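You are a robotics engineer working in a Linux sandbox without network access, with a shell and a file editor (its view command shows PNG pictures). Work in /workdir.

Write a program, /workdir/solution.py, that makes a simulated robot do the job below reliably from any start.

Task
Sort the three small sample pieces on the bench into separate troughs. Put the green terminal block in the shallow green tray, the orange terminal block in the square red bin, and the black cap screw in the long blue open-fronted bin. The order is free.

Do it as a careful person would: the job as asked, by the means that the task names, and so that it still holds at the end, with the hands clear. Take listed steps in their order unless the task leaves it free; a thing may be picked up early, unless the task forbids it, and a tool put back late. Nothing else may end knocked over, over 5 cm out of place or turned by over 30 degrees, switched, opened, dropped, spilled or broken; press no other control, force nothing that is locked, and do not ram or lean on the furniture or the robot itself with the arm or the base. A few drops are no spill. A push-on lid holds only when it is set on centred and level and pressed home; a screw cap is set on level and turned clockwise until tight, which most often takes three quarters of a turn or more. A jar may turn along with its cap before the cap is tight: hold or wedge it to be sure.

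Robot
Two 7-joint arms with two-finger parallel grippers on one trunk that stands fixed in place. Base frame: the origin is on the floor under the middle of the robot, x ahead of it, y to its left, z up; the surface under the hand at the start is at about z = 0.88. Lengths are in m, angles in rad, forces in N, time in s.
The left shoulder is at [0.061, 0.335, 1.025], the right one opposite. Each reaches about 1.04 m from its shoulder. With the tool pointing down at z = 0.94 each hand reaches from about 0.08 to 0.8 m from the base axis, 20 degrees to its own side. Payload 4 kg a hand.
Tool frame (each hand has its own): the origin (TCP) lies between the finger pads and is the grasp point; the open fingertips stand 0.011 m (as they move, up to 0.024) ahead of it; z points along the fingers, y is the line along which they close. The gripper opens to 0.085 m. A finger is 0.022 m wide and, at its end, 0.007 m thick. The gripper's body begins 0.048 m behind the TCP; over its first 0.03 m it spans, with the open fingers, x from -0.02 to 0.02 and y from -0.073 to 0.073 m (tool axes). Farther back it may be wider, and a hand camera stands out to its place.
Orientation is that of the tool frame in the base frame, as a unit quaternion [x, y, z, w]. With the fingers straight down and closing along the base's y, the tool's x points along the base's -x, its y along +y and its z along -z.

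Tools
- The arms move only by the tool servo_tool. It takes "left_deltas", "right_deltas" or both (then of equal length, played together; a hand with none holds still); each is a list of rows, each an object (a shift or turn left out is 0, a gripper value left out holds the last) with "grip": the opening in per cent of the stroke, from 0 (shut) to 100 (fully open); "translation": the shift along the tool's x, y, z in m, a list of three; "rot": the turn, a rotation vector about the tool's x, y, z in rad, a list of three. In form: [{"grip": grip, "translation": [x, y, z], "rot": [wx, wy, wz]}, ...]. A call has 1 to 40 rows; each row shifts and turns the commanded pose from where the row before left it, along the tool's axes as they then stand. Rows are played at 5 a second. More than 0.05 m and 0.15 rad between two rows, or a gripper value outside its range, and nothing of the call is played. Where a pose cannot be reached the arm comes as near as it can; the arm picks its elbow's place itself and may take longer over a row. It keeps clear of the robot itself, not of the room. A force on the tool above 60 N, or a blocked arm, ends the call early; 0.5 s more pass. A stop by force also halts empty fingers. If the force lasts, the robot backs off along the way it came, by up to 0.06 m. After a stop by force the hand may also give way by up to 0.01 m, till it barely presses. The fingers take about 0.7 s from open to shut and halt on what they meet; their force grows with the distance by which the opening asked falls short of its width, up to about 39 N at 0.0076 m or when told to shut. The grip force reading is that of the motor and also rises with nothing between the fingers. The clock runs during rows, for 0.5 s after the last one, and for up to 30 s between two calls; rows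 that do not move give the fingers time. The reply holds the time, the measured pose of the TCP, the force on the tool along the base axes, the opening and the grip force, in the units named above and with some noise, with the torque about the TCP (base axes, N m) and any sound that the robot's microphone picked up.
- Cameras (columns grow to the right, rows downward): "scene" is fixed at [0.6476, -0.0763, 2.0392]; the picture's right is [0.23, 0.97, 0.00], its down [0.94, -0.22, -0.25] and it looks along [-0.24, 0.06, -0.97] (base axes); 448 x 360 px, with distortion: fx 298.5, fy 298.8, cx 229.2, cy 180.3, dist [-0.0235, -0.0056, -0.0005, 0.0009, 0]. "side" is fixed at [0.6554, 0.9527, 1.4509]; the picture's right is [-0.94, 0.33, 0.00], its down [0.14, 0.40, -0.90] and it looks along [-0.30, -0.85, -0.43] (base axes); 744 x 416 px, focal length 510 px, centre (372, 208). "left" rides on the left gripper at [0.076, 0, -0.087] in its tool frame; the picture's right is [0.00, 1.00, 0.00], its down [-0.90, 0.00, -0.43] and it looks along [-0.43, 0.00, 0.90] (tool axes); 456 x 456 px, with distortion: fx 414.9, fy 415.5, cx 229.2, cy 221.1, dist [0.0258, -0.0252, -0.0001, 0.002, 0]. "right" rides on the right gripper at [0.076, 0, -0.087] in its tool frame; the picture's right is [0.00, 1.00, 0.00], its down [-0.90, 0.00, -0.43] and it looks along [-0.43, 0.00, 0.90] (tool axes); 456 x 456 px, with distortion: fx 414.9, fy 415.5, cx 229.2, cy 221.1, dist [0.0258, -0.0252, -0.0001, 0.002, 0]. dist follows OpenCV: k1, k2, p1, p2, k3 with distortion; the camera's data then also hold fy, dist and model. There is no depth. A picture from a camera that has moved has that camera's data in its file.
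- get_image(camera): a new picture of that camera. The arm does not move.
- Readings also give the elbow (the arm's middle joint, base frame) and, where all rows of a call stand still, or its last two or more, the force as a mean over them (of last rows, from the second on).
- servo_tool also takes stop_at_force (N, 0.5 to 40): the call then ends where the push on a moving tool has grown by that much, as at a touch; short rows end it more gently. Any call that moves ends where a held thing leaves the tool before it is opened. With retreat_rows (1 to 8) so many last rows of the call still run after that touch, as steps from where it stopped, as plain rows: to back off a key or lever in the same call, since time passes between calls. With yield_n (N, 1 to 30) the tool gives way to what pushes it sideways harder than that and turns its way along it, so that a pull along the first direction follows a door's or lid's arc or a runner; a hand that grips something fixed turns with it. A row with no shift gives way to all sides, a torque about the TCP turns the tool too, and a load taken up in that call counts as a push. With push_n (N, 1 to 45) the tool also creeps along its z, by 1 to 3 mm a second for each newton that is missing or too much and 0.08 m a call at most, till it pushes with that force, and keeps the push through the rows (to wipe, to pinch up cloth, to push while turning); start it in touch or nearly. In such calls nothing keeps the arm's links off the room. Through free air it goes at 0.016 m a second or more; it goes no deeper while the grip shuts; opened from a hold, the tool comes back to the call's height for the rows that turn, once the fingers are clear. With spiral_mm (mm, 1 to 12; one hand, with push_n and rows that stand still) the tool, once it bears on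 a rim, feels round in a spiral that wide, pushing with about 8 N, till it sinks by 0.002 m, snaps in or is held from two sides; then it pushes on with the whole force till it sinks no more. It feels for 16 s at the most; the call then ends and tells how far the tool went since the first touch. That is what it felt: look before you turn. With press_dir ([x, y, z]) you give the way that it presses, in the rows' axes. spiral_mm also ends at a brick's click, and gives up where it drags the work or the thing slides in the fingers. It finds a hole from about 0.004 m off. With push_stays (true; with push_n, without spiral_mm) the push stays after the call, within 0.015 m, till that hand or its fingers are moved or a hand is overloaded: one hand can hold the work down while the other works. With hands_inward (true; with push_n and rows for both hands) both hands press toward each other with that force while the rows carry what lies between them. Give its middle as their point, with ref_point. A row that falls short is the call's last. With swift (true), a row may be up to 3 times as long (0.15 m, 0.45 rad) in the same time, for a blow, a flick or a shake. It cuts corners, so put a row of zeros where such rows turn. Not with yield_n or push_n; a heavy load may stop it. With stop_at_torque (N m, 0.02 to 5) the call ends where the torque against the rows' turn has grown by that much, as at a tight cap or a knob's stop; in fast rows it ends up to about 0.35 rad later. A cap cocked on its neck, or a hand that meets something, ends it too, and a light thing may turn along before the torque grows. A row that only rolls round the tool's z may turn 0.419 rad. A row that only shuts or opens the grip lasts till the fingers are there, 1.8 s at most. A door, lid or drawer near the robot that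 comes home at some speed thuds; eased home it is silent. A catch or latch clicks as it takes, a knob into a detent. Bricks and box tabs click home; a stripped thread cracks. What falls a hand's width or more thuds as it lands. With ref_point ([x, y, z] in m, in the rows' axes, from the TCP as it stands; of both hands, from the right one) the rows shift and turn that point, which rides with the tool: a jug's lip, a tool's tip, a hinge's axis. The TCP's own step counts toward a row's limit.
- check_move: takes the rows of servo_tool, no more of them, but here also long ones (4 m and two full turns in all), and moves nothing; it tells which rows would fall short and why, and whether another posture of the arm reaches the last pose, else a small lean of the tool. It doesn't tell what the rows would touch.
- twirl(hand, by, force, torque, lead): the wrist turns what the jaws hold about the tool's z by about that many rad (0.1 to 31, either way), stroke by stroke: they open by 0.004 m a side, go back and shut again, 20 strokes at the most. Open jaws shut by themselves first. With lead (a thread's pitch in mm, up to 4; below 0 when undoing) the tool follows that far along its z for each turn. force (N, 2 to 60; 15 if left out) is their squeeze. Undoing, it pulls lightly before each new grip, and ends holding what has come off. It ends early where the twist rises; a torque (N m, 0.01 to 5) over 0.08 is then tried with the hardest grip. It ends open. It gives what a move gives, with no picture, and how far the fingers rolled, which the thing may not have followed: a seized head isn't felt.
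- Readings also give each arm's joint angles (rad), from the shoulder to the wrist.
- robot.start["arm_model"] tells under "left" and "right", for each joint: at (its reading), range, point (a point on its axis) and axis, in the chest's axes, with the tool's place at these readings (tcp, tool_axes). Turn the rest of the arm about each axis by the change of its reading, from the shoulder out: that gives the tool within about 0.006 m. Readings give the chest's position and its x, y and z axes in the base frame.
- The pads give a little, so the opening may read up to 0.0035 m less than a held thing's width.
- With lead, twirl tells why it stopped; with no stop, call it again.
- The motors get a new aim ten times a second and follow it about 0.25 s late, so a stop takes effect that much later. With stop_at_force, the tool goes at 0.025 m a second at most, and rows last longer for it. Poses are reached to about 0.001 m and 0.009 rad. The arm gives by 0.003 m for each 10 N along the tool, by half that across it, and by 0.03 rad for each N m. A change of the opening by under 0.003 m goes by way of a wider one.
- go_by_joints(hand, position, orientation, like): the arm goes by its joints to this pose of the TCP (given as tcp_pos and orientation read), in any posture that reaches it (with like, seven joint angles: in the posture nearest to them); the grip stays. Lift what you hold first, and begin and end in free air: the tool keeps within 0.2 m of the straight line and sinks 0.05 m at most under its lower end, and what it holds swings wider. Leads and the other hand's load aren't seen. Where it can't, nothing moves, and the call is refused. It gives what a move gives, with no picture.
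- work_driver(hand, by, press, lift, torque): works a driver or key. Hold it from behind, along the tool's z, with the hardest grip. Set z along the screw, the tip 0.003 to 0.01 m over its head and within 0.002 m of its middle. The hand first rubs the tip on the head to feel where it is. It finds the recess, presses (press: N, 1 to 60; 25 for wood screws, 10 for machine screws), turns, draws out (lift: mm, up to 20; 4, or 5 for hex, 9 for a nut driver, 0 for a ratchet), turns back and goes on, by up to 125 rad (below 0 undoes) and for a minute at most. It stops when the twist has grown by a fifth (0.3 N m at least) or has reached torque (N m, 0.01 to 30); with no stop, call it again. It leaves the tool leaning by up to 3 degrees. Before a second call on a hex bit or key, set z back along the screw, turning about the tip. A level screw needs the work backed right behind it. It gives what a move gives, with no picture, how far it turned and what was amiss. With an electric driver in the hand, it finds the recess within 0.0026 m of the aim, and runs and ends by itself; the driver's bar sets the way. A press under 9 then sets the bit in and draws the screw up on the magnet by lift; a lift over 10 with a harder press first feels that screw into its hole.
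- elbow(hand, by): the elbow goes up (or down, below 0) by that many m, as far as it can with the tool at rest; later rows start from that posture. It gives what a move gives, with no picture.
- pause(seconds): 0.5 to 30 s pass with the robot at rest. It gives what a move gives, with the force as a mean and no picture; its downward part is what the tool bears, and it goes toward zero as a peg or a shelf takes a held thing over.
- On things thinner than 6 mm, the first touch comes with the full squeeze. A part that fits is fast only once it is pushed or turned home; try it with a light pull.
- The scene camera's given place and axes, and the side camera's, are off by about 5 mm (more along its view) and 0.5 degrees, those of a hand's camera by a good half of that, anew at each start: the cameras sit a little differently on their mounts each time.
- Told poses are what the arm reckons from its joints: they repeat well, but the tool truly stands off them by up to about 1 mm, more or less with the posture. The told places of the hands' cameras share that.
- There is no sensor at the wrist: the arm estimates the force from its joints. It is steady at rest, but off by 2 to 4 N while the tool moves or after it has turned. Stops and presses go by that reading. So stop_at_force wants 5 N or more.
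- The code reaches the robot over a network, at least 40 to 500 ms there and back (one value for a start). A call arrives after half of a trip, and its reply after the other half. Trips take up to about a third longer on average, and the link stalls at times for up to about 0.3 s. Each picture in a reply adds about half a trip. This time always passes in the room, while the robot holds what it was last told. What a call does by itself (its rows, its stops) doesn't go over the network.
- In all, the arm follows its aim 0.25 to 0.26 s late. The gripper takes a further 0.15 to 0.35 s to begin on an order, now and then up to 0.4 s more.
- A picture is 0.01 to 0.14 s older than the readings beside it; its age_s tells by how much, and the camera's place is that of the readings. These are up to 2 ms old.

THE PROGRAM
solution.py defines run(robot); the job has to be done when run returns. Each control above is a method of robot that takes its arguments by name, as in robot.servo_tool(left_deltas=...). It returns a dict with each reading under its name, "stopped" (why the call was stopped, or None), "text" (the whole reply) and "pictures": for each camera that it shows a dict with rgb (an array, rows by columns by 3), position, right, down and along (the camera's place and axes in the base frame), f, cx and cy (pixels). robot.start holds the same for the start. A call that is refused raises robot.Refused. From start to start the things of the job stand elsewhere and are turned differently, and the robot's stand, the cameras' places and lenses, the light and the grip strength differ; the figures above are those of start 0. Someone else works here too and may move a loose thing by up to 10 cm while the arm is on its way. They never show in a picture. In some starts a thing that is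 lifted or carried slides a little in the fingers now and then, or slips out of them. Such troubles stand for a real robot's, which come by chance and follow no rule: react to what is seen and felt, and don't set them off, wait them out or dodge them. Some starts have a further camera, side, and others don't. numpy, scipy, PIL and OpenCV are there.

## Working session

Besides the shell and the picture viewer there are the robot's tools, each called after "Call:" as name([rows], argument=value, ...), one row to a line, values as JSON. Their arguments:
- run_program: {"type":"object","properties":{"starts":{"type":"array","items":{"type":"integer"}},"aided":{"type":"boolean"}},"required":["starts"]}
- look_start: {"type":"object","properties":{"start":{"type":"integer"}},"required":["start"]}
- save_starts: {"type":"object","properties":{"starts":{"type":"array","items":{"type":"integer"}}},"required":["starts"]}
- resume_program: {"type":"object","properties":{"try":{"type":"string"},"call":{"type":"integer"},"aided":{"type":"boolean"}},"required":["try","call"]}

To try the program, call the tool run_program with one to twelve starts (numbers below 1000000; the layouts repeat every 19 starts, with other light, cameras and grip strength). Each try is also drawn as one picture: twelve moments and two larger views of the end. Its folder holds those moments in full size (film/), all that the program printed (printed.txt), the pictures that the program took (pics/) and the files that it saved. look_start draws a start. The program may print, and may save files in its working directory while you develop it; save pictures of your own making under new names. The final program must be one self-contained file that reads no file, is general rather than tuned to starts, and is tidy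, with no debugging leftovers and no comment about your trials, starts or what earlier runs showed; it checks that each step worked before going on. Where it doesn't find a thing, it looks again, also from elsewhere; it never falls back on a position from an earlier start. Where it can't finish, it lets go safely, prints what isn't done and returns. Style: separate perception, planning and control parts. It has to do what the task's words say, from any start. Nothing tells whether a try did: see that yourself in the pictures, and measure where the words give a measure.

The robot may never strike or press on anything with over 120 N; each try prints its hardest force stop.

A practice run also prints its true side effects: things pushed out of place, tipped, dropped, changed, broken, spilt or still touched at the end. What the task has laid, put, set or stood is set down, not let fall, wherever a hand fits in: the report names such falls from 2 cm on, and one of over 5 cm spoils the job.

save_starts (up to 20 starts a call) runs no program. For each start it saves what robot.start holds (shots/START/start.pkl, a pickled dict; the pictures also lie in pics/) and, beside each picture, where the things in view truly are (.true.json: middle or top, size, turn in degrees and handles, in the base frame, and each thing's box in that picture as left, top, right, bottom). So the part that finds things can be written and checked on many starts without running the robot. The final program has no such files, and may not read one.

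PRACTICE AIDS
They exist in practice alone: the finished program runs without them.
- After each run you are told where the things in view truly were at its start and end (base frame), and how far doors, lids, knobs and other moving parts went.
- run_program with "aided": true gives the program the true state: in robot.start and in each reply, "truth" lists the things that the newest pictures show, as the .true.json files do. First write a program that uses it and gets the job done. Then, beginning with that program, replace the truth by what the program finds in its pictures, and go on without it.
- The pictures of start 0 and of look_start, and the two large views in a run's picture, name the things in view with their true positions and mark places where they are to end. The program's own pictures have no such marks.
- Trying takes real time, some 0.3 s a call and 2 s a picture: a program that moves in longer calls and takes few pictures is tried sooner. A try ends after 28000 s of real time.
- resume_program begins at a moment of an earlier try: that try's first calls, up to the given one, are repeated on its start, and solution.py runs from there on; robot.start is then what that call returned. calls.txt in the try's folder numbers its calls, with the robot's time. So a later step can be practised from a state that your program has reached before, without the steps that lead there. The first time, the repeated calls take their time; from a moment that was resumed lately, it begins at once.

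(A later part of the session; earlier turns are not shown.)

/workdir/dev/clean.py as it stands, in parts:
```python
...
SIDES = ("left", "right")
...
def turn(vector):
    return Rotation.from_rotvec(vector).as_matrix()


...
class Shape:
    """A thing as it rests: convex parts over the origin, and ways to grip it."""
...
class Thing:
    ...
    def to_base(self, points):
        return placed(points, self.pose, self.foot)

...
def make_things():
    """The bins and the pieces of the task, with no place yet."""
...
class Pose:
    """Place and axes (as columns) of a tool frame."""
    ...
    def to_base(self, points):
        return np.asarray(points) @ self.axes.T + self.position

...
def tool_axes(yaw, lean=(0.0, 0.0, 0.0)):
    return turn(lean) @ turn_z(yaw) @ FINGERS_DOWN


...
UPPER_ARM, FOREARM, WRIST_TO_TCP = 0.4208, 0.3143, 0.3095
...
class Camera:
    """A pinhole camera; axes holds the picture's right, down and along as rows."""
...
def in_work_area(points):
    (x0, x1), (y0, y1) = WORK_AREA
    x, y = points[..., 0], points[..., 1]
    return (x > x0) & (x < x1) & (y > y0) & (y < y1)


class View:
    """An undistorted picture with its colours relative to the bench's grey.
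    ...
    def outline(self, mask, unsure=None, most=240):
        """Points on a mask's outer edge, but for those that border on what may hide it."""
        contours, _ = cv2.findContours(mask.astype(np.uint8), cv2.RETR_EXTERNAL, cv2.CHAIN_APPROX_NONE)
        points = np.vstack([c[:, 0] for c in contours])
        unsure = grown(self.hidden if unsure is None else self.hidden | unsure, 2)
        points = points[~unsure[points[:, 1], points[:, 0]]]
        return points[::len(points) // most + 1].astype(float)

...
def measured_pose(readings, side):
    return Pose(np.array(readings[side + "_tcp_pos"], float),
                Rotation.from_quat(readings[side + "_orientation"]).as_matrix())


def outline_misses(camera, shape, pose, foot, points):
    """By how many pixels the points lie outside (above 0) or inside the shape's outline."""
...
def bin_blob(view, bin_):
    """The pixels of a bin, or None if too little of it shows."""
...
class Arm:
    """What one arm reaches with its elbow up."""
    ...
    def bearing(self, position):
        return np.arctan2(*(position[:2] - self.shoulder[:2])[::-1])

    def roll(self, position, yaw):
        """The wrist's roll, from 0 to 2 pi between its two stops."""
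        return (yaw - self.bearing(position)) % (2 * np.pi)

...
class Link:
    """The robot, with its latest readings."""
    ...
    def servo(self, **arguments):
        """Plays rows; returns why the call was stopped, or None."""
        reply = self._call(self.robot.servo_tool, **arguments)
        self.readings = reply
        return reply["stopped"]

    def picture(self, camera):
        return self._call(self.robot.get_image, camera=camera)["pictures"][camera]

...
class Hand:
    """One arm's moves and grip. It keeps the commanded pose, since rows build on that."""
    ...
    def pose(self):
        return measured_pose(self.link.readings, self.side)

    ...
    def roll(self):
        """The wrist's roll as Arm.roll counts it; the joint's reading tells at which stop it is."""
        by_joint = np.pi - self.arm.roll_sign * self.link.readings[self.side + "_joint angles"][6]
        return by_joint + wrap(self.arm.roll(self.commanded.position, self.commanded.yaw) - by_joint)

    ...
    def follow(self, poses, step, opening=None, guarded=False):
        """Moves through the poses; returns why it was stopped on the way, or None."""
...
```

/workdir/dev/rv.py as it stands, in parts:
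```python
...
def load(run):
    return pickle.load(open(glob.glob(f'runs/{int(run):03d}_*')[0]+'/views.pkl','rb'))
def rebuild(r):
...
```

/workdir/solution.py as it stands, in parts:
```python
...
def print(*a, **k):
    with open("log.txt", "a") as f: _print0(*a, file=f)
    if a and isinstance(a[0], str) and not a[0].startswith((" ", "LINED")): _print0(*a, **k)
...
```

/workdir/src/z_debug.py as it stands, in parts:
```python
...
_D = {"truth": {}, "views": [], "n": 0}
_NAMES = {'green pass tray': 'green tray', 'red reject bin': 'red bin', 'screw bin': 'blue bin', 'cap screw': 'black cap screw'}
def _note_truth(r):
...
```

View /workdir/runs/006_start12/film.png

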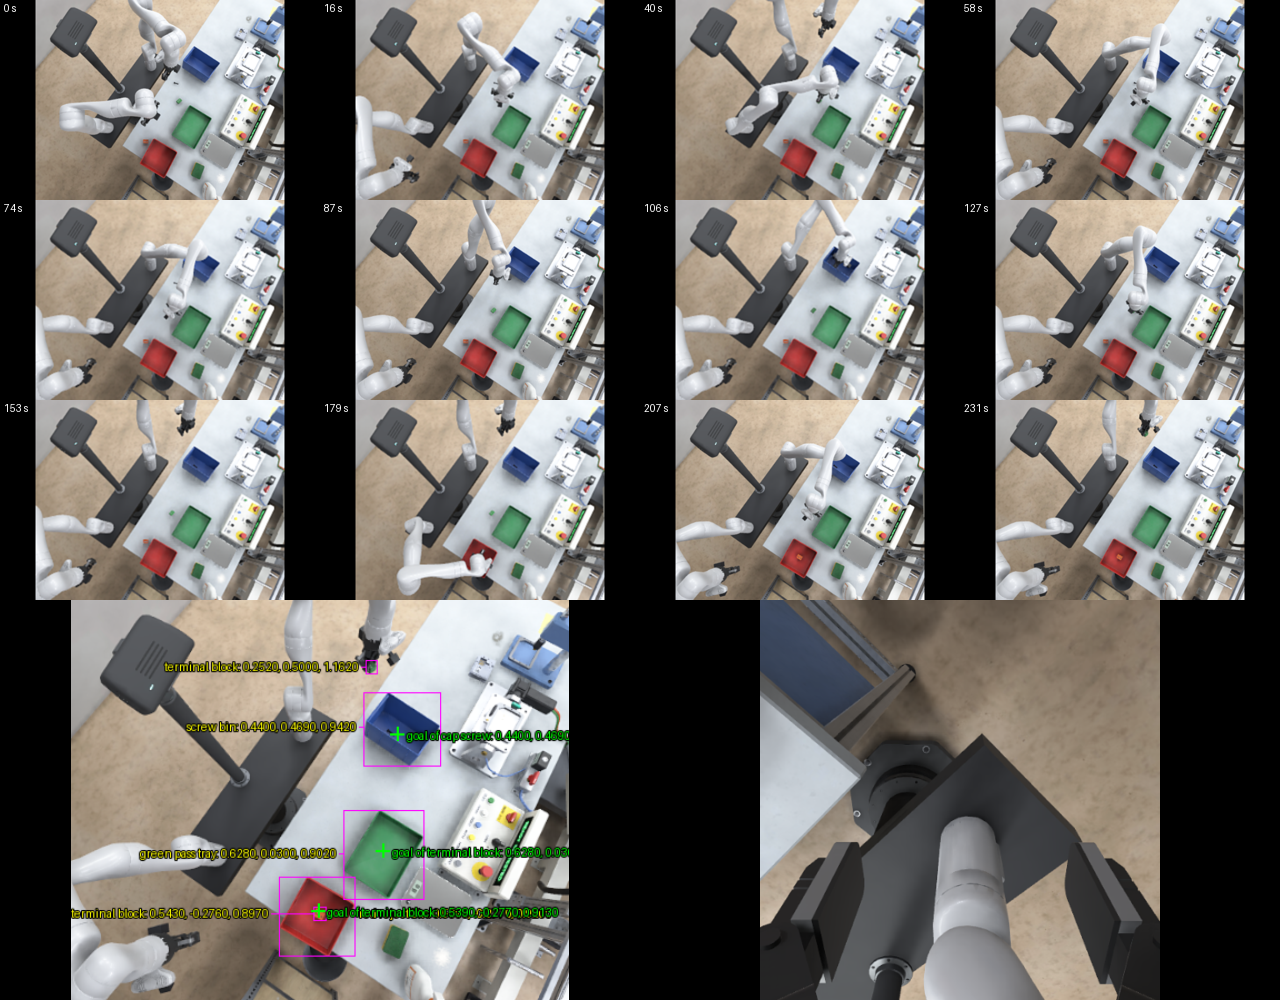

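```bash
cd /workdir && cat > dev/probe2.py <<'E'

def run(robot):
    np.set_printoptions(precision=3, suppress=True, linewidth=200)
    link = Link(robot)
    hands = {s: Hand(link, Arm(s, robot.start)) for s in SIDES}
    def show(tag, side, text=False):
        R = link.readings
        print(tag, 't=%.1f' % R['clock'], np.array(R[side+'_tcp_pos']), np.array(R[side+'_orientation']), np.array(R[side+'_joint angles']), R['stopped'] if 'stopped' in R else '')
        if text: print(R['text'][:400])
    def like(h, pose):
        a = h.arm; line = pose.to_base((0,0,-WRIST_TO_TCP)) - a.shoulder
        span = np.linalg.norm(line)
        bend = np.pi - np.arccos((UPPER_ARM**2+FOREARM**2-span**2)/(2*UPPER_ARM*FOREARM))
        q2 = np.arccos(line[2]/span) - np.arccos((UPPER_ARM**2+span**2-FOREARM**2)/(2*UPPER_ARM*span))
        sg = robot.start['arm_model'][h.side]['axis'][0][2]
        return [sg*a.bearing(pose.position), q2, 0, bend, 0, np.pi-q2-bend, a.roll_sign*(np.pi-a.roll(pose.position, pose.yaw))]
    def gbj(h, pose):
        L = [float(x) for x in like(h, pose)]
        try:
            link.readings = robot.go_by_joints(hand=h.side, position=pose.position.tolist(), orientation=Rotation.from_matrix(pose.axes).as_quat().tolist(), like=L)
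            h.commanded = pose
        except robot.Refused as e:
            print('refused', e)
        print('   like', np.array(L), 'goal', pose.position); show('gbj', h.side)
    def elbow(h, by):
        try:
            link.readings = robot.elbow(hand=h.side, by=by)
        except robot.Refused as e:
            print('refused', e)
        show('elbow', h.side, True)
    h = hands['left']; show('start', 'left')
    gbj(h, h.pose); print(link.readings['text'][:600])
    link.servo(left_deltas=[{}]); show('still', 'left')
    for s in SIDES:
        sg = 1 if s == 'left' else -1
        p = np.array([0.25, sg*0.62, 1.175]); gbj(hands[s], Pose(p, tool_axes(hands[s].arm.bearing(p)+np.clip(hands[s].roll,.8,5.4))))
    link.picture('scene'); link.picture('side') if 'side' in robot.start['pictures'] else 0
    p = np.array([0.45, 0.15, 1.1]); b = h.arm.bearing(p)
    h.follow([Pose(p, tool_axes(b+0.8))], 0.036); show('servo', 'left')
    h.follow([Pose(p, tool_axes(b+r)) for r in (2,3,4,5.4)], 0.036); show('rolled', 'left')
    elbow(h, 0.2)
    link.servo(left_deltas=[{}]); show('still', 'left')
    link.servo(left_deltas=[{'rot':[0,0,0.4]}]*11); show('pure roll', 'left'); h.commanded = h.pose
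    gbj(h, Pose(p, tool_axes(b+5.4)))
    gbj(h, Pose(p, tool_axes(b+3.9)))
    h.follow([Pose(p, tool_axes(b+r)) for r in (3,2,0.8)], 0.036); show('rolled', 'left')
    gbj(h, h.commanded)
    h.follow([Pose(p, tool_axes(b+r)) for r in (2,3,4,5.4)], 0.036); show('rolled', 'left')
    gbj(h, h.commanded)
    link.servo(left_deltas=[{}]); show('still', 'left')
    p = np.array([0.34, 0.30, 1.08]); b = h.arm.bearing(p)
    h.follow([Pose(p, tool_axes(b+5.4))], 0.036); show('servo', 'left')
    h.follow([Pose(p, tool_axes(b+r)) for r in (4,3,2,0.8)], 0.036); show('rolled', 'left')
    elbow(h, 0.2)
    gbj(h, h.commanded)
E
cat dev/clean.py dev/probe2.py > solution.py
```

```text
(no output)
```

Call:
run_program(starts=[15], aided=true)

```text
start 15: the program ran to its end; ended at 85 s after 22 calls; force stops 0; side effects: none; picture: runs/007_start15/film.png
truly, at the start (base frame, m): terminal block middle [0.571, 0.18, 0.893], turned 128.0 degrees; green pass tray middle [0.532, 0.012, 0.902], turned 169.0 degrees; terminal block middle [0.428, -0.145, 0.893], turned 38.0 degrees; red reject bin middle [0.57, -0.225, 0.92], turned -90.0 degrees; cap screw middle [0.374, 0.232, 0.886], turned 27.0 degrees; screw bin middle [0.558, 0.36, 0.942], turned 127.0 degrees
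truly, at the end (base frame, m): terminal block middle [0.571, 0.18, 0.893], turned 128.0 degrees; green pass tray middle [0.532, 0.012, 0.902], turned 169.0 degrees; terminal block middle [0.428, -0.145, 0.893], turned 38.0 degrees; red reject bin middle [0.57, -0.225, 0.92], turned -90.0 degrees; cap screw middle [0.374, 0.232, 0.886], turned 27.0 degrees; screw bin middle [0.558, 0.36, 0.942], turned 127.0 degrees
truly, parts that move: parts scale tare button slides from 0 (shut) to 2 (open) mm: -0 at the start, -0 to -0 on the way, -0 at the end
e: 0.0
left_joint angles: [0.543, 0.276, 0.157, 1.36, -0.044, 1.51, -2.215]
left_elbow: [0.1619, 0.2749, 1.4292]
left hand out of reach, approached as far as the arm can: row 1
right_tcp_pos: [0.250
still t=30.3 [0.45 0.15 1.1 ] [0.611 0.792 0.    0.   ] [ 0.543  0.276  0.157  1.36  -0.044  1.51  -2.215] None
pure roll t=35.0 [0.45 0.15 1.1 ] [-0.278  0.961  0.001  0.   ] [-0.3    0.574 -1.333  1.326  0.559  1.651  1.637] None
   like [ 0.432  0.279  0.     1.355  0.     1.508 -2.258] goal [0.45 0.15 1.1 ]
gbj t=47.1 [0.45 0.15 1.1 ] [ 0.613  0.79  -0.002  0.001] [ 0.436  0.278  0.014  1.358 -0.007  1.506 -2.244] None
   like [ 0.432  0.279  0.     1.355  0.     1.508 -0.758] goal [0.45 0.15 1.1 ]
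gbj t=52.4 [0.45 0.15 1.1 ] [ 0.986  0.164  0.001 -0.002] [ 0.424  0.279 -0.01   1.354  0.005  1.508 -0.764] None
rolled t=57.9 [0.45  0.15  1.099] [-0.184  0.983  0.     0.   ] [ 0.052  0.326 -0.55   1.342  0.169  1.518  2.183] None
   like [0.432 0.279 0.    1.355 0.    1.508 2.342] goal [0.45 0.15 1.1 ]
gbj t=60.2 [0.45 0.15 1.1 ] [-0.184  0.983  0.001 -0.001] [ 0.415  0.281 -0.019  1.353  0.005  1.51   2.337] None
rolled t=67.8 [0.45 0.15 1.1 ] [0.609 0.793 0.    0.001] [ 0.958  0.316  0.759  1.379 -0.216  1.527 -2.046] None
   like [ 0.432  0.279  0.     1.355  0.     1.508 -2.258] goal [0.45 0.15 1.1 ]
gbj t=70.7 [0.45  0.149 1.1  ] [ 0.611  0.792  0.001 -0.001] [ 0.445  0.281  0.019  1.353 -0.003  1.511 -2.255] None
still t=71.6 [0.45  0.149 1.1  ] [ 0.611  0.792  0.    -0.002] [ 0.445  0.281  0.019  1.351 -0.003  1.511 -2.255] None
servo t=73.9 [0.34 0.3  1.08] [0.476 0.88  0.003 0.001] [ 0.271 -0.073  0.152  1.819  0.016  1.395 -2.272] None
rolled t=81.5 [0.34 0.3  1.08] [-0.339  0.941 -0.002  0.001] [ 0.468 -0.084  0.337  1.826  0.024  1.391  2.313] None
elbow t=82.5 [0.34 0.3  1.08] [-0.34   0.94  -0.002  0.001] [ 0.468 -0.084  0.337  1.826  0.024  1.391  2.311] None
clock: 82.5
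left_tcp_pos: [0.3403, 0.2999, 1.08]
left_orientation: [-0.34, 0.94, -0.002, 0.001]
left_wrist_force: [-1.3, 1.2, 0.0]
left_ft_torque: [-0.17, -0.08, -0.25]
left_width: 0.0852
left_gripper_force: 0.0
left_joint angles: [0.468, -0.084, 0.337, 1.826, 0.024, 1.391, 2.311]
left_elbow: [0.0331, 0.3499, 1.4441]
left hand out of reach, approached as far as the arm can: row 1
right_tcp_pos: [0
   like [ 0.107 -0.066  0.     1.813  0.     1.394  2.342] goal [0.34 0.3  1.08]
gbj t=84.5 [0.34 0.3  1.08] [-0.34   0.94  -0.002  0.001] [ 0.192 -0.072  0.087  1.817  0.003  1.393  2.34 ] None
```

```bash
cd /workdir && head -c 2500 runs/007_start15/printed.txt; ls runs/007_start15/pics
```

```text
start t=0.0 [0.387 0.249 1.197] [-0.002  1.    -0.003  0.001] [ 2.26  -0.487  1.293  1.337  0.496  1.902  2.314] None
   like [0.242 0.064 0.    1.309 0.    1.768 2.896] goal [0.387 0.249 1.197]
gbj t=6.0 [0.387 0.25  1.197] [-0.003  1.    -0.003  0.   ] [ 0.255  0.065  0.026  1.307 -0.007  1.766  2.906] None
clock: 6.0
left_tcp_pos: [0.3869, 0.2499, 1.1968]
left_orientation: [-0.003, 1.0, -0.003, 0.0]
left_wrist_force: [-0.5, 0.1, -1.1]
left_ft_torque: [-0.12, -0.16, -0.42]
left_width: 0.0852
left_gripper_force: 0.1
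left_joint angles: [0.255, 0.065, 0.026, 1.307, -0.007, 1.766, 2.906]
left_elbow: [0.088, 0.3282, 1.4449]
right_tcp_pos: [0.3616, -0.1031, 1.196]
right_orientation: [-0.001, 1.0, -0.001, 0.001]
right_wrist_force: [-0.8, -0.6, -0.2]
right_ft_torque: [0.13, -0.07, -0.11]
right_width: 0.0852
right_gripper_force: 0.0
right_joint angles: [0.621, 0.168, -0.028, 1.192, 0.007, 1.782, 2.496]
ri
still t=6.9 [0.387 0.25  1.197] [-0.002  1.    -0.003  0.001] [ 0.257  0.065  0.026  1.309 -0.007  1.766  2.906] None
   like [-0.991  0.083  0.     1.359  0.     1.7    2.342] goal [0.25  0.62  1.175]
gbj t=10.9 [0.25  0.621 1.175] [ 0.782 -0.624  0.     0.002] [-0.894  0.084  0.115  1.358 -0.009  1.705  2.356] None
   like [-0.991  0.083  0.     1.359  0.     1.7    2.258] goal [ 0.25  -0.62   1.175]
gbj t=15.9 [ 0.25  -0.62   1.175] [ 0.805  0.593  0.    -0.002] [-0.869  0.084  0.145  1.358 -0.012  1.705  2.279] None
servo t=20.7 [0.45  0.149 1.099] [-0.182  0.983 -0.001 -0.002] [-0.003  0.346 -0.641  1.335  0.201  1.527  2.159] None
rolled t=28.3 [0.45  0.15  1.101] [0.61  0.792 0.001 0.   ] [ 0.543  0.276  0.159  1.358 -0.044  1.51  -2.217] None
elbow t=29.3 [0.45 0.15 1.1 ] [0.611 0.792 0.    0.   ] [ 0.543  0.276  0.157  1.36  -0.044  1.51  -2.215] None
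clock: 29.3
left_tcp_pos: [0.4498, 0.1504, 1.1004]
left_orientation: [0.611, 0.792, 0.0, 0.0]
left_wrist_force: [-2.0, 0.9, 0.8]
left_ft_torque: [-0.41, -0.44, 0.05]
left_width: 0.0852
left_gripper_force: 0.0
left_joint angles: [0.543, 0.276, 0.157, 1.36, -0.044, 1.51, -2.215]
left_elbow: [0.1619, 0.2749, 1.4292]
left hand out of reach, approached as far as the arm can: row 1
right_tcp_pos: [0.250
still t=30.3 [0.45 0.15 1.1 ] [0.611 0.792 0.    0.   ] [ 0.543  0.276  0.157  1.36  -0.044  1.51  -2.215] None
pure roll t=35.0 [0.45 0.15 1.1 ] [-0.278  0.961  0.001  0.   ] [-0.3    0.574 -1.333  1.326  0.559  1.651  1.637] None
   like [ 0.432  0.279  0.     1.355  0.     1.508 -2.258] goal [0.45 0.15 1.1 ]
g000_left.json
000_left.png
000_right.json
000_right.png
000_scene.json
000_scene.png
000_side.json
000_side.png
007_scene.json
007_scene.png
008_side.json
008_side.png
```

View /workdir/runs/007_start15/film.png

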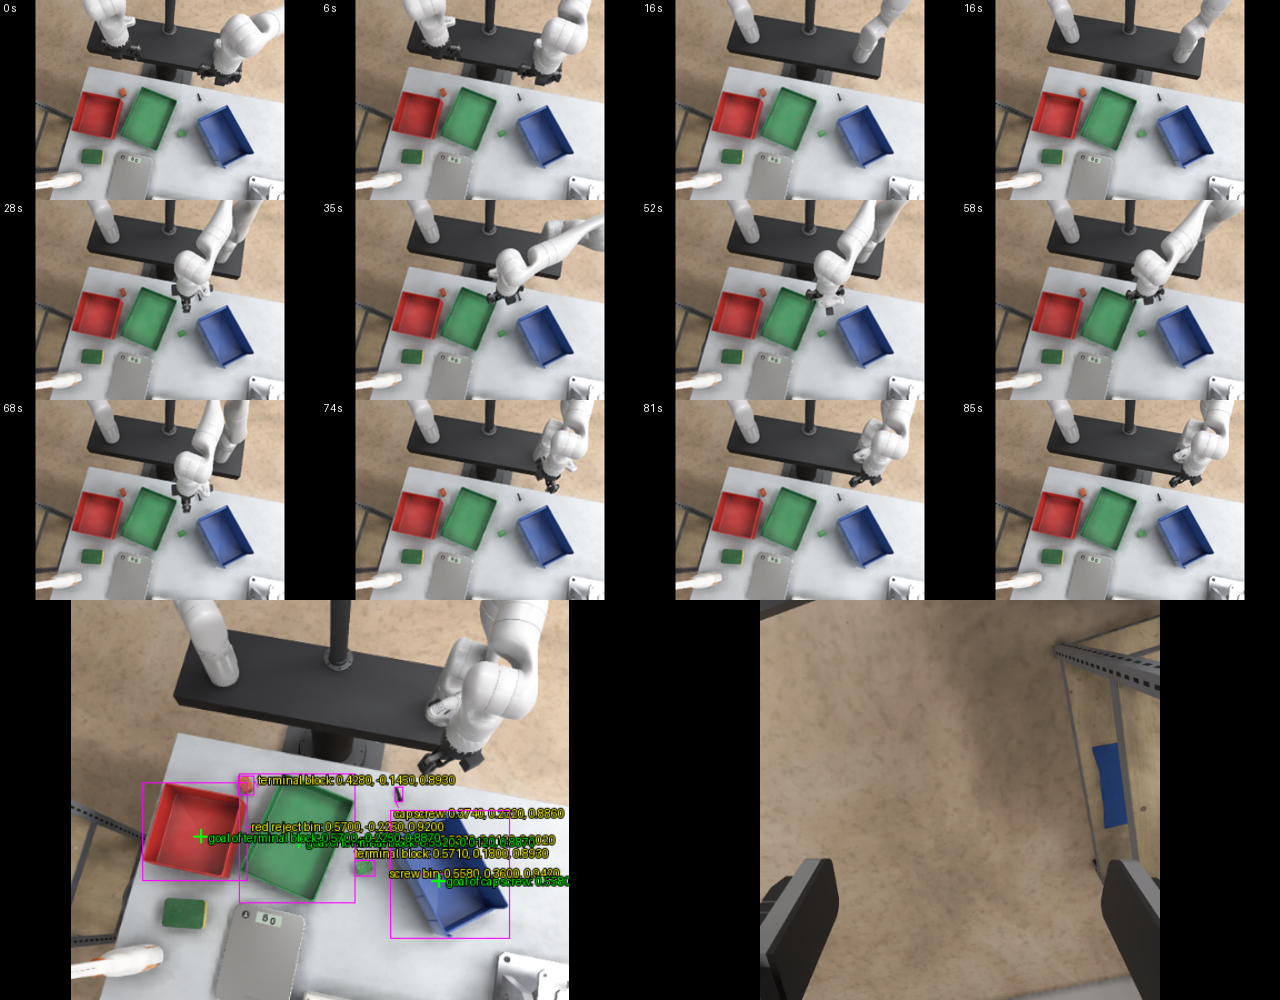

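```bash
cd /workdir && cat dev/t_ov.py && python3 - <<'E'
s=open('dev/rv.py').read()
s=s.replace('''    return pickle.load(open(glob.glob(f'runs/{int(run):03d}_*')[0]+'/views.pkl','rb'))''','''    a,b=run.split('.'); return pickle.load(open(f'runs/{int(a):03d}_start{b}/views.pkl','rb'))''')
open('dev/rv.py','w').write(s)
E
python3 dev/rv.py 6.0:5 6.0:10 6.0:12 6.0:14 6.0:16 6.0:24 6.0:25 6.0:32 6.0:43 6.0:47 6.0:51 6.0:52
```

```text
import sys; sys.path.insert(0,'dev')
from t_perc import *
def draw(v,im,shape,pose,foot,col,k):
    for part in shape.parts:
        uv=(v.camera.project(placed(part,pose,foot))+.5)*k-.5
        if len(part)==8:
            for i in range(8):
                for j in(1,2,4):
                    if not i&j: cv2.line(im,tuple((uv[i]*8).astype(int)),tuple((uv[i|j]*8).astype(int)),col,1,cv2.LINE_AA,3)
        else: cv2.polylines(im,[cv2.convexHull((uv*8).astype(np.int32))],True,col,1,cv2.LINE_AA,3)
def base(v,k):
    im=np.clip(v.rgb*190,0,255).astype(np.uint8)[...,::-1].copy(); im=cv2.resize(im,None,fx=k,fy=k,interpolation=cv2.INTER_CUBIC)
    c,_=cv2.findContours(cv2.resize(v.hidden.astype(np.uint8),im.shape[1::-1],interpolation=0),cv2.RETR_LIST,cv2.CHAIN_APPROX_NONE); cv2.drawContours(im,c,-1,(255,0,255),1)
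    return im
if __name__=='__main__':
  ims=[];k=1.45
  for a in sys.argv[1:]:
    s,cam=a.split(':'); s=int(s)
    d=pickle.load(open(f'shots/{s}/start.pkl','rb')); T=truth(s); bins,pieces=make_things()
    v=View(cam,d['pictures'][cam],d,np.zeros(3),np.float32([170]*3)); im=base(v,k)
    for b in bins:
        b.pose=T[b.name]; f=find_bin(v,b)
        if f:
            draw(v,im,f.shape,f.pose,f.foot,(0,255,255),k)
            for p in v.outline(bin_blob(v,b),~in_work_area(v.ground)): cv2.circle(im,tuple(((p+.5)*k).astype(int)),1,(0,0,0),-1)
    for p in pieces:
        for f in find_piece(v,p,bins): draw(v,im,f.shape,f.pose,f.foot,(255,255,0),k)
    c=np.zeros((662,662,3),np.uint8); c[:im.shape[0],:im.shape[1]]=im; ims.append(c)
  cv2.imwrite('view/a.png',np.vstack([np.hstack(ims[i:i+3]) for i in range(0,len(ims),3)]))
```

View /workdir/view/a.png

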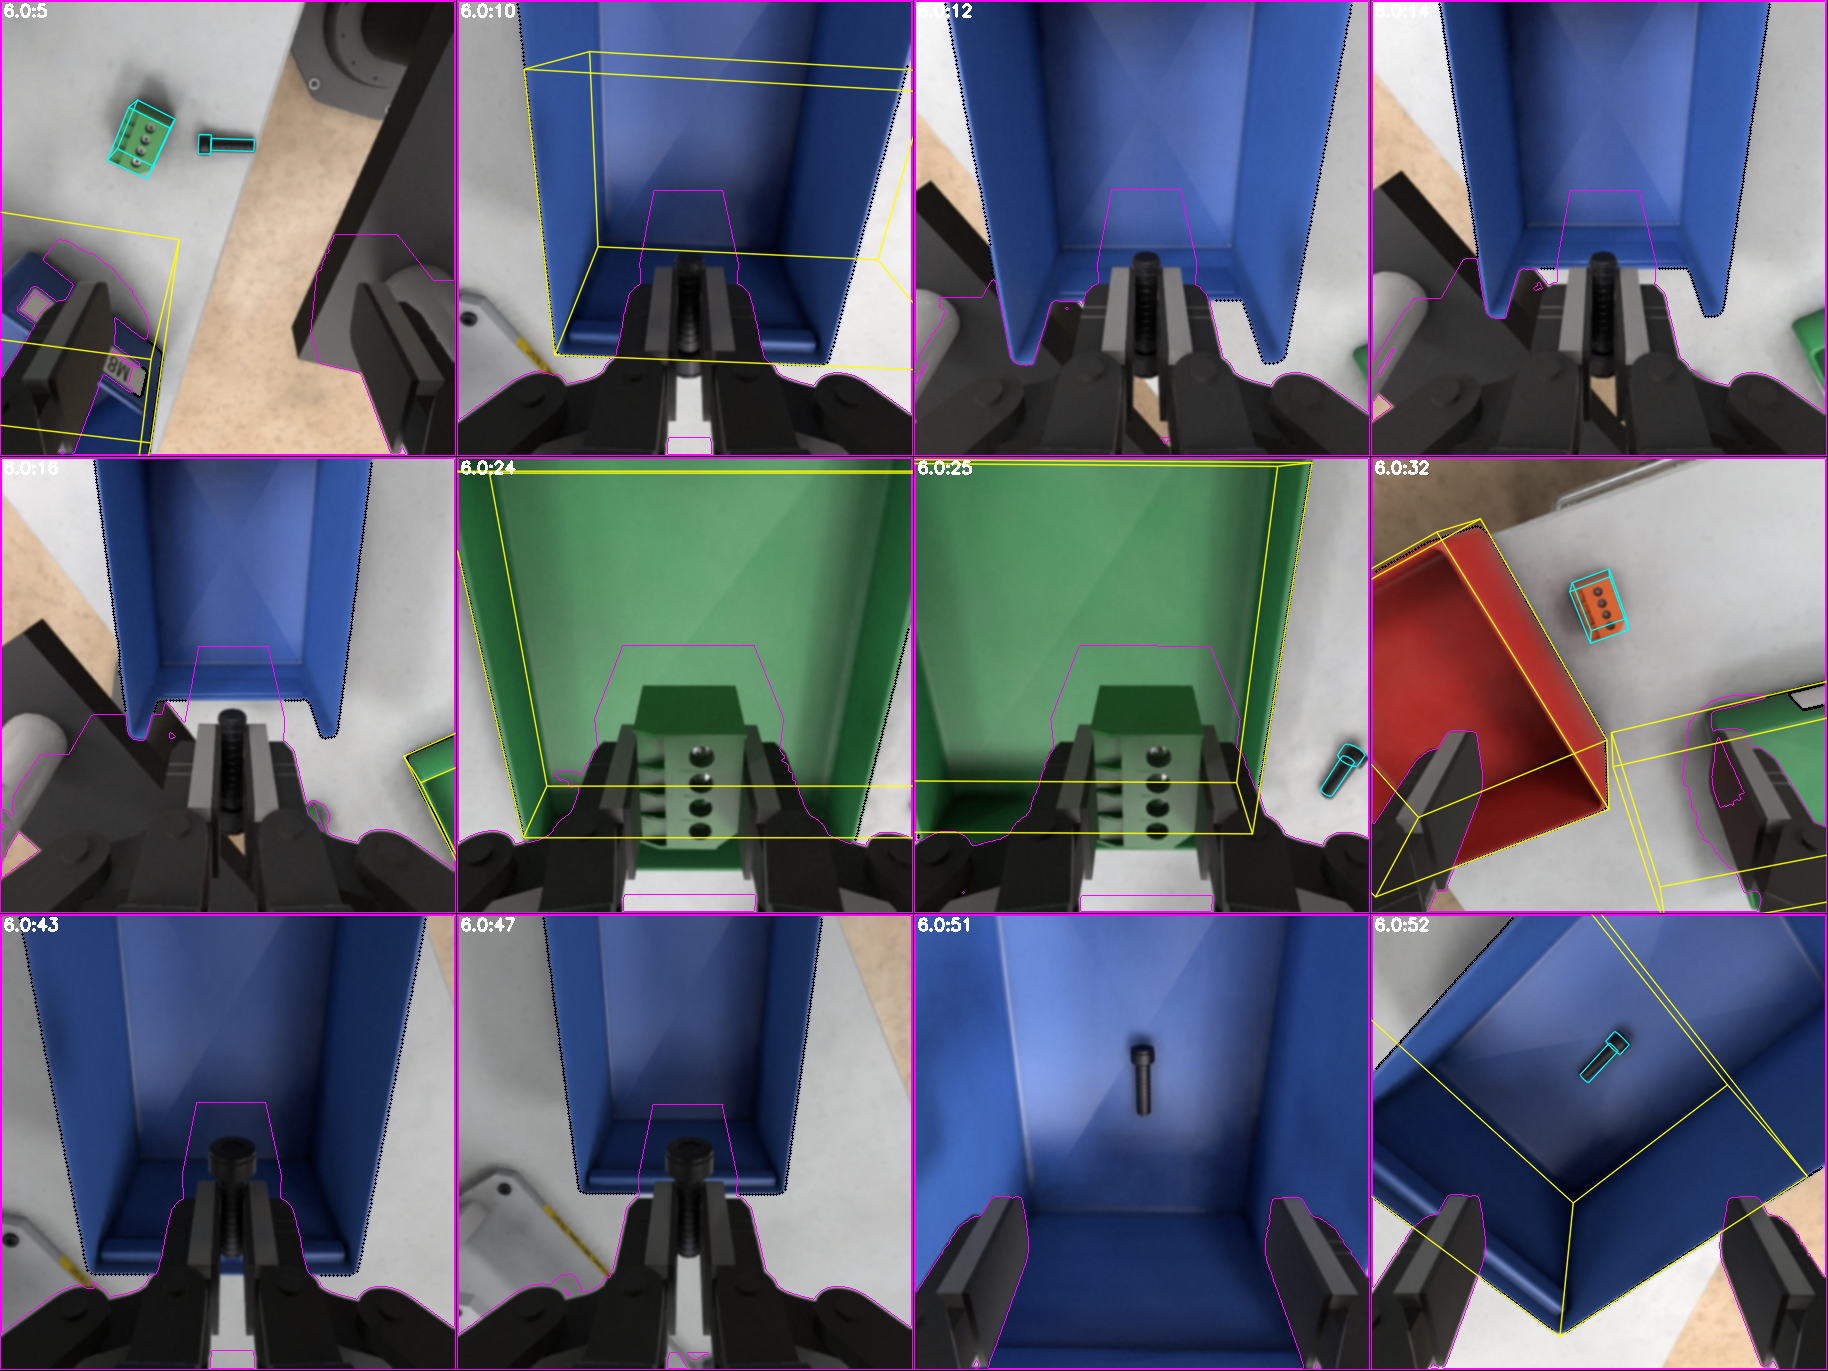

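```bash
cd /workdir && python3 - <<'E'
import json,cv2,numpy as np
print([ (t['name'],t.get('size')) for t in json.load(open('shots/3/pics/000_scene.true.json'))['things']])
ims=[]
for s in (0,3,4,5,9,12,14,15,16,18,1,2):
    T=json.load(open(f'shots/{s}/pics/000_side.true.json'))['things']
    t=[t for t in T if t['name']=='screw bin']
    if not t: continue
    t=t[0]; k=[k for k in t if 'box' in k][0]; l,tp,r,b=t[k]; im=cv2.imread(f'shots/{s}/pics/000_side.png')
    cx,cy=(l+r)//2,(tp+b)//2; h=max(r-l,b-tp)//2+10
    c=cv2.getRectSubPix(im,(2*h,2*h),(cx,cy)); c=cv2.resize(c,(400,400),interpolation=cv2.INTER_CUBIC); ims.append(np.clip(c*1.3,0,255).astype(np.uint8))
ims=ims[:len(ims)//4*4]
cv2.imwrite('view/a.png',np.vstack([np.hstack(ims[i:i+4]) for i in range(0,len(ims),4)]))
E
```

```text
[('terminal block', [0.037, 0.027, 0.026]), ('green pass tray', [0.26, 0.19, 0.045]), ('terminal block', [0.037, 0.027, 0.026]), ('red reject bin', [0.19, 0.19, 0.08]), ('cap screw', [0.037, 0.013, 0.013]), ('screw bin', [0.15, 0.235, 0.125])]
```

View /workdir/view/a.png

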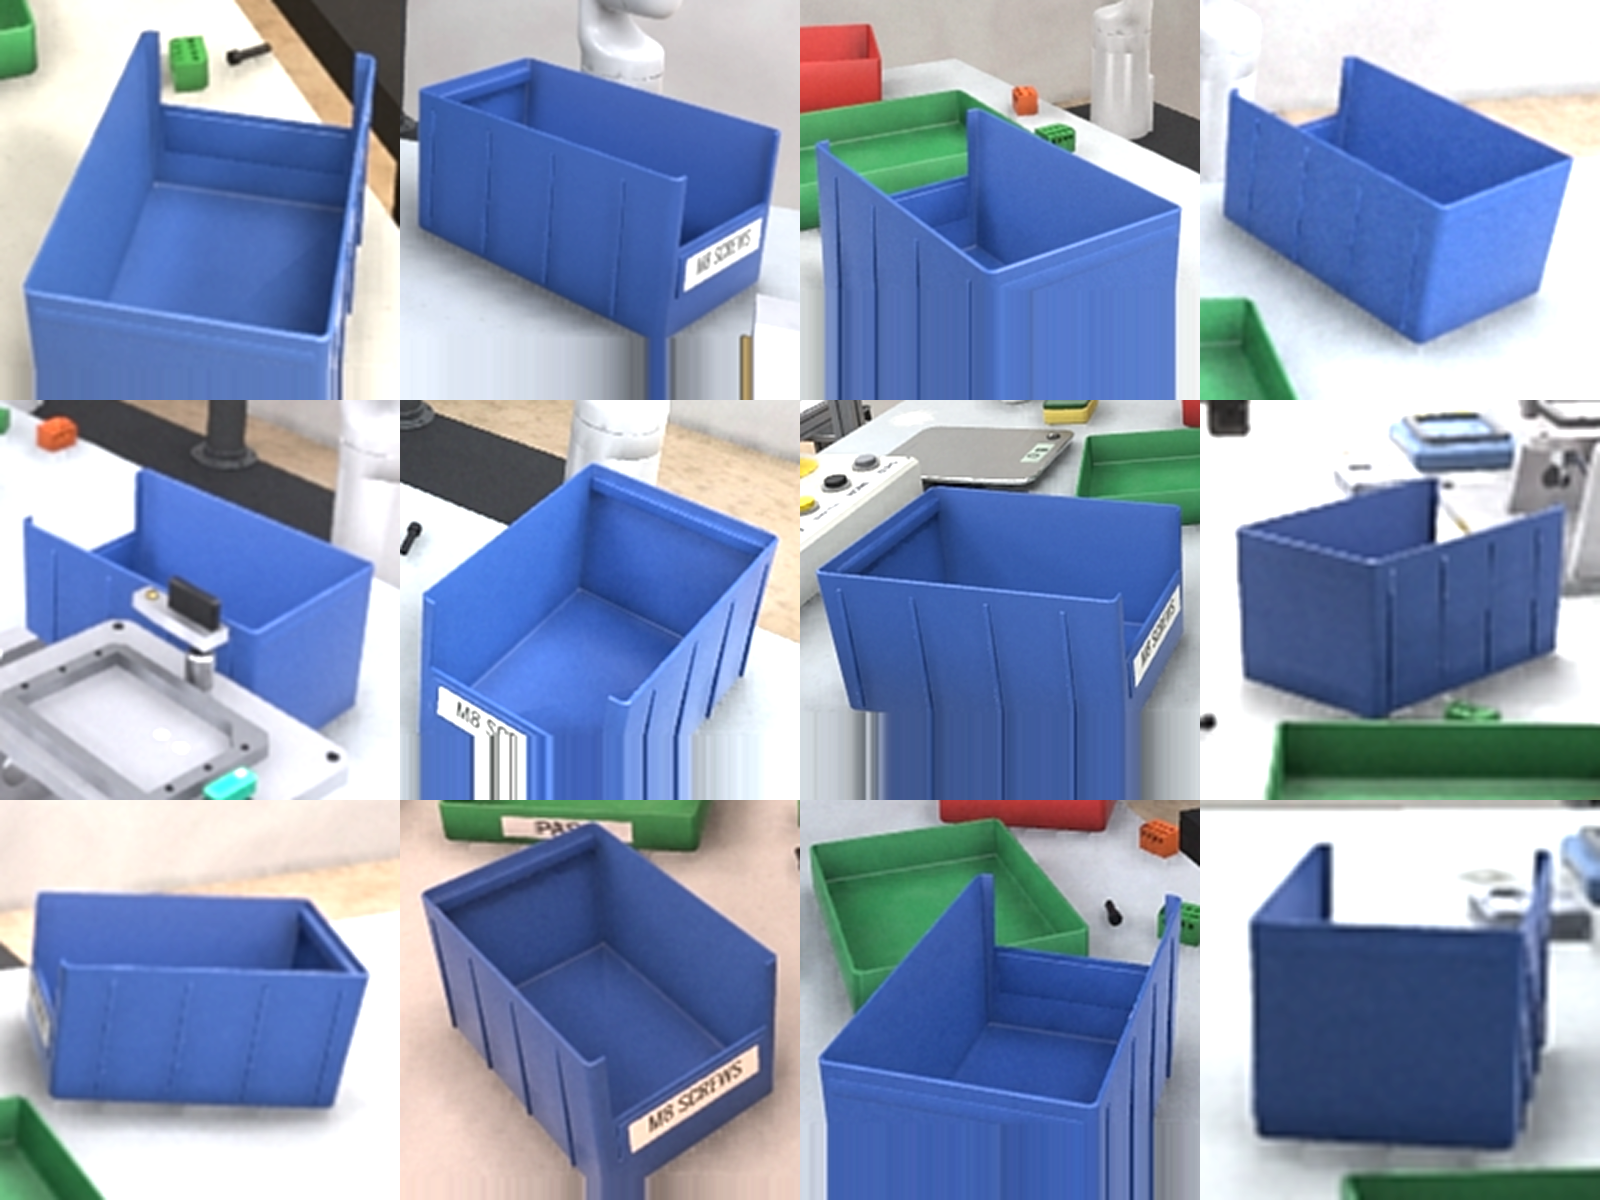

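```bash
cd /workdir && cat > dev/t_dims.py <<'E'
import sys; sys.path.insert(0,'dev')
from rv import *
np.set_printoptions(precision=2,suppress=True,linewidth=200)
NM={'green pass tray':'green tray','red reject bin':'red bin','screw bin':'blue bin'}
def hull_points(v,mask):
    pts=v.outline(mask,~in_work_area(v.ground),most=400)
    hull=cv2.convexHull(np.argwhere(mask)[:,::-1].astype(np.float32))
    return np.array([p for p in pts if cv2.pointPolygonTest(hull,tuple(map(float,p)),True)<2.0]).reshape(-1,2)
data=[];keys=[];T={}
for run in ('5.4','6.0','6.6','6.8','6.12'):
    V=load(run)
    for r in V:
        for t in r['truth'] or []:
            if t['name'] in NM: T[run,NM[t['name']]]=np.array([*t['centre'][:2],np.radians(t['yaw']+(90 if t['name']=='screw bin' else 0))])
    for i,r in enumerate(V[:66]):
        if r['name']=='scene': continue
        v=View(r['name'],r['picture'],r['readings'],np.zeros(3),*r['args'][1:]); bins,_=make_things()
        for j,b in enumerate(bins):
            b.pose=T[run,b.name]; m=bin_blob(v,b)
            if m is None: continue
            p=hull_points(v,m)
            if len(p)<40: continue
            p=p[::len(p)//50+1]
            mi=outline_misses(v.camera,b.shape,b.pose,.88,p)
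            if np.median(np.abs(mi))>20: continue
            if (run,r['name']) not in keys: keys.append((run,r['name']))
            data.append((keys.index((run,r['name'])),run,j,b.name,v.camera,p,measured_pose(r['readings'],r['name']).axes))
tk=sorted(T); print(len(data),keys)
D0=np.array([[.26,.19,.045,.006],[.19,.19,.08,.006],[.235,.15,.125,.006]])
def shape(d):
    L,W,H,c=d; xy=[(sx*(L/2-a),sy*(W/2-b)) for sx in(-1,1) for sy in(-1,1) for a,b in((c,0),(.3*c,.3*c),(0,c))]
    return Shape(d[:3],(np.array([(x,y,z) for x,y in xy for z in(0,H)]),),np.pi)
def res(x):
    D=D0+x[:12].reshape(3,4)/1000; S=[shape(d) for d in D]; C=x[12:12+6*len(keys)].reshape(-1,6); P=x[12+6*len(keys):].reshape(-1,3); out=[]
    for k,run,j,name,cam,p,axes in data:
        c=Camera(cam.position+axes@C[k,:3]/1000,(turn(np.radians(C[k,3:]))@cam.axes),cam.matrix)
        e=P[tk.index((run,name))]
        out.append(outline_misses(c,S[j],T[run,name]+[e[0]/1000,e[1]/1000,np.radians(e[2])],.88,p)*0.3)
    return np.concatenate(out+[(C/[3,3,3,.3,.3,.3]).ravel()*.3,(P/[.4,.4,.3]).ravel()*.5,x[:12]*.02])
s=least_squares(res,np.zeros(12+6*len(keys)+3*len(tk)),loss='soft_l1',f_scale=.4,diff_step=None,x_scale=1,max_nfev=14,jac='2-point'); x=s.x
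print(D0*1000+x[:12].reshape(3,4)); 
for k,c in zip(keys,x[12:12+6*len(keys)].reshape(-1,6)): print(k,c)
print(x[12+6*len(keys):].reshape(-1,3).T); r=res(x)/.3; print(np.percentile(np.abs(r),[50,75,90,97]))
E
export OMP_NUM_THREADS=1; time python3 dev/t_dims.py
```

```text
189 [('5.4', 'left'), ('5.4', 'right'), ('6.0', 'left'), ('6.0', 'right'), ('6.6', 'left'), ('6.6', 'right'), ('6.8', 'left'), ('6.8', 'right'), ('6.12', 'left'), ('6.12', 'right')]
[[258.37 189.37  40.37   7.13]
 [190.37 190.61  75.12   7.53]
 [230.64 149.25 121.26   6.75]]
('5.4', 'left') [ 3.44 -3.3   2.01 -0.16 -0.24 -0.17]
('5.4', 'right') [-1.81 -0.54  4.6   0.59 -0.   -0.25]
('6.0', 'left') [-1.7  -0.94  9.65  0.26 -0.05  0.17]
('6.0', 'right') [-1.17  1.03  2.15 -0.06 -0.13  0.02]
('6.6', 'left') [-1.3  -0.17  1.42  0.04  0.03 -0.04]
('6.6', 'right') [ 1.27 -0.68 -1.82  0.04 -0.09  0.08]
('6.8', 'left') [ 4.1  -0.15  5.26  0.13  0.24  0.27]
('6.8', 'right') [ 1.23  0.2   0.23 -0.01 -0.07  0.24]
('6.12', 'left') [-0.92  1.02  1.27  0.17 -0.02  0.59]
('6.12', 'right') [-1.   -0.46  2.26 -0.26  0.02  0.13]
[[ 0.92  0.68 -0.54  1.03 -0.18  0.11 -1.19  0.33 -0.3  -0.08 -0.47  0.61  0.82  1.04  1.12]
 [ 0.03  0.21 -0.15  1.3   0.11  0.54 -0.77 -0.17 -1.02 -0.76  0.31  0.24  1.13  1.53  1.55]
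 [ 0.33  0.4   0.04  0.07 -0.19  0.56 -0.11  0.19  0.22  0.28 -0.46  0.15  0.21  0.33  0.63]]
[0.53 1.   1.66 2.82]
real	0m30.473s
user	0m29.814s
sys	0m0.929s
```

```bash
cd /workdir && cat > dev/moves.py <<'E'
import pickle,numpy as np,sys,glob
for d in sorted(sum([glob.glob(f'runs/{a}*') for a in sys.argv[1:]],[])):
    try: V=pickle.load(open(d+'/views.pkl','rb'))
    except Exception: continue
    last=[]; print(d)
    for i,r in enumerate(V):
        for t in r['truth'] or []:
            c=np.array(t['centre']); same=[l for l in last if l[0]==t['name']]
            if not any(np.linalg.norm(l[1]-c)<0.004 for l in same):
                last.append((t['name'],c))
                if i>2: print('  v',i,'#',r['n'],'t',r['readings']['clock'],t['name'],c,t['yaw'])
E
python3 dev/moves.py 006_start0 006_start12 | head -60
```

```text
runs/006_start0
  v 10 # 22 t 49.2 terminal block [0.375 0.116 0.893] 80.0
  v 10 # 22 t 49.2 cap screw [0.483 0.447 1.077] 61.0Traceback (most recent call last):
  File "/workdir/dev/moves.py", line 11, in <module>
    if i>2: print('  v',i,'#',r['n'],'t',r['readings']['clock'],t['name'],c,t['yaw'])
                                                                            ~^^^^^^^
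KeyError: 'yaw'
```

```bash
cd /workdir && cat runs/006_start6/log.txt | cut -c1-200 | head -60
```

```text
   v0 #0 scene grB[5.6 -10.5 -0.1] reB[9.4 -13.6 0.1] blB[6.7 -1.4 0.6] gr[3.6 -10.2 -11.1] or[6.8 -13.7 0.5] bl[4.0 -12.1 0.3]
   v1 #0 left grB[-0.8 1.3 -0.3] blB[-0.7 6.9 1.1] gr[-3.1 -1.3 -0.5] bl[-3.5 2.0 -0.6]
   v2 #0 right grB[1.5 2.7 -0.3] reB[-1.1 0.8 -0.1] or[-1.5 2.1 -0.1] bl[-1.0 -3.6 0.4]
   v3 #3 scene grB[1.5 2.7 -0.3] reB[-1.1 0.8 -0.1] blB[-0.7 6.9 1.1] gr[-3.1 -1.3 -0.5] or[-1.5 2.1 -0.1] bl[-1.0 -3.6 0.4]
   v4 #5 right reB[-0.3 -1.0 0.2] or[-0.1 0.4 1.1]
   v5 #7 right or[0.3 -0.3 0.3]
   v6 #9 right reB[3.7 -0.3 2.6]
   v7 #11 right reB[-0.5 -3.8 -0.1] or[-0.5 -0.9 2.4]
 calibrated right [-0.5 -0.2  0. ]
   v8 #13 right or[1.0 -0.3 0.6]
   v9 #14 scene grB[1.5 2.7 -0.3] reB[-0.5 -3.8 -0.1] blB[-0.7 6.9 1.1] gr[-3.1 -1.3 -0.5] bl[-1.0 -3.6 0.4]
LINED UP orange terminal block (True, 'right', 0.027, 0.047, 0.0251, 0.0)
 descend #17 right to [ 0.463 -0.303  0.906] lean 0.00: height -0.7 mm; lateral [ 0.2 -0.5] [-3.0, -0.6, 0.0] [ 0.3  0.4  0.4  1.9 -0.2  0.9  0.5]
 grip #18 0.000 -> 0.0267
   v10 #21 right reB[6.9 3.0 -0.0]
   v11 #23 right 
     #25 t=52.6 right stop: stopped in row 9 (right hand): the force on the tool changed by as much as was asked; the commanded pose now l [0.6439, -0.34, 0.91] [0.3, -0.7, -0.3] w 0.0267 []
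 descend #25 right to [ 0.643 -0.34   0.911] lean 0.00: height -0.7 mm; lateral [1. 0.] [0.3, -0.7, -0.3] [ 0.2  0.8  0.5  1.2 -0.3  1.2  0.1]
 grip #26 0.035 -> 0.0347
   v12 #29 right reB[5.6 -4.4 0.2] or[1.1 -0.7 0.4]
   v13 #31 right 
   v14 #33 right 
   v15 #35 right grB[1.7 -0.4 -0.6] gr[-1.1 -0.6 -0.2] bl[-1.4 2.4 -0.4]
   v16 #37 right gr[-4.4 1.5 2.2]
   v17 #38 scene grB[1.7 -0.4 -0.6] reB[5.6 -4.4 0.2] blB[-0.7 6.9 1.1] bl[-1.4 2.4 -0.4]
   v18 #41 left grB[-2.3 -0.4 -0.3] gr[-2.9 -0.5 4.4]
   v19 #43 left 
   v20 #45 left gr[0.9 0.6 1.5]
   v21 #47 left grB[1.0 3.1 0.2] gr[-1.9 2.7 2.3] bl[-2.2 6.2 0.0]
 calibrated left [-2.2 -0.2  0. ]
   v22 #50 right gr[4.7 -1.3 1.7]
   v23 #51 scene grB[1.0 3.1 0.2] reB[5.6 -4.4 0.2] blB[-0.7 6.9 1.1] bl[-2.2 6.2 0.0]
LINED UP green terminal block (True, 'right', 0.026, 0.046, 0.0727, 0.0)
 descend #54 right to [0.355 0.199 0.91 ] lean 0.00: height -0.2 mm; lateral [-0.4 -0.1] [-0.4, -0.4, -0.7] [ 1.   0.8 -0.1  1.1  0.1  1.3 -1.2]
 grip #55 0.000 -> 0.0267
   v24 #58 right grB[1.5 -3.5 -0.4]
   v25 #60 right 
     #62 t=128.0 right stop: stopped in row 9 (right hand): the force on the tool changed by as much as was asked; the commanded pose now l [0.5472, -0.0061, 0.9145] [-0.6, 2.0, 1.1] w 0.0267 []
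 descend #62 right to [ 0.548 -0.006  0.915] lean 0.00: height -0.3 mm; lateral [-0.3  0.4] [-0.6, 2.0, 1.1] [ 0.5  0.8 -0.1  1.1  0.1  1.2 -0.6]
 grip #63 0.034 -> 0.0337
   v26 #66 right grB[6.0 -3.0 -0.4] gr[0.7 -0.5 1.9]
   v27 #69 left grB[1.5 -3.4 -0.1] bl[-0.8 1.4 0.3]
   v28 #70 scene grB[1.5 -3.4 -0.1] reB[5.6 -4.4 0.2] blB[-0.7 6.9 1.1]
LINED UP black cap screw (True, 'left', 0.008, 0.028, 0.0065, 1.28)
 descend #73 left to [ 0.371 -0.005  0.907] lean 0.10: height -2.2 mm; lateral [-1.1 -0.5] [-0.3, 2.6, 1.0] [ 0.7  0.5 -0.2  1.8  0.2  0.9 -2.5]
 grip #75 0.000 -> 0.0076
   v29 #78 left blB[1.2 3.2 0.4]
   v30 #80 left 
     #82 t=170.8 left stop: stopped in row 9 (left hand): the force on the tool changed by as much as was asked; the commanded pose now li [0.7381, 0.2404, 0.9088] [0.6, 0.7, 1.1] w 0.0076 []
 descend #82 left to [0.739 0.241 0.909] lean 0.00: height -0.1 mm; lateral [-0.8 -1. ] [0.6, 0.7, 1.1] [ 0.1  1.1 -0.1  0.5  0.   1.5 -1.6]
 grip #83 0.016 -> 0.0155
   v31 #86 left blB[1.8 3.5 0.3]
   v32 #88 left blB[1.3 3.5 0.5]
   v33 #90 left blB[-0.4 -6.6 0.5]
black cap screw: it isn't where it was seen
   v34 #92 scene grB[1.5 -3.4 -0.1] reB[5.6 -4.4 0.2] blB[-0.4 -6.6 0.5] bl[8.9 435.9 -173.7]
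   v35 #94 left 
   v36 #96 left 
   v37 #98 left 
black cap screw: it isn't where it was seen
```

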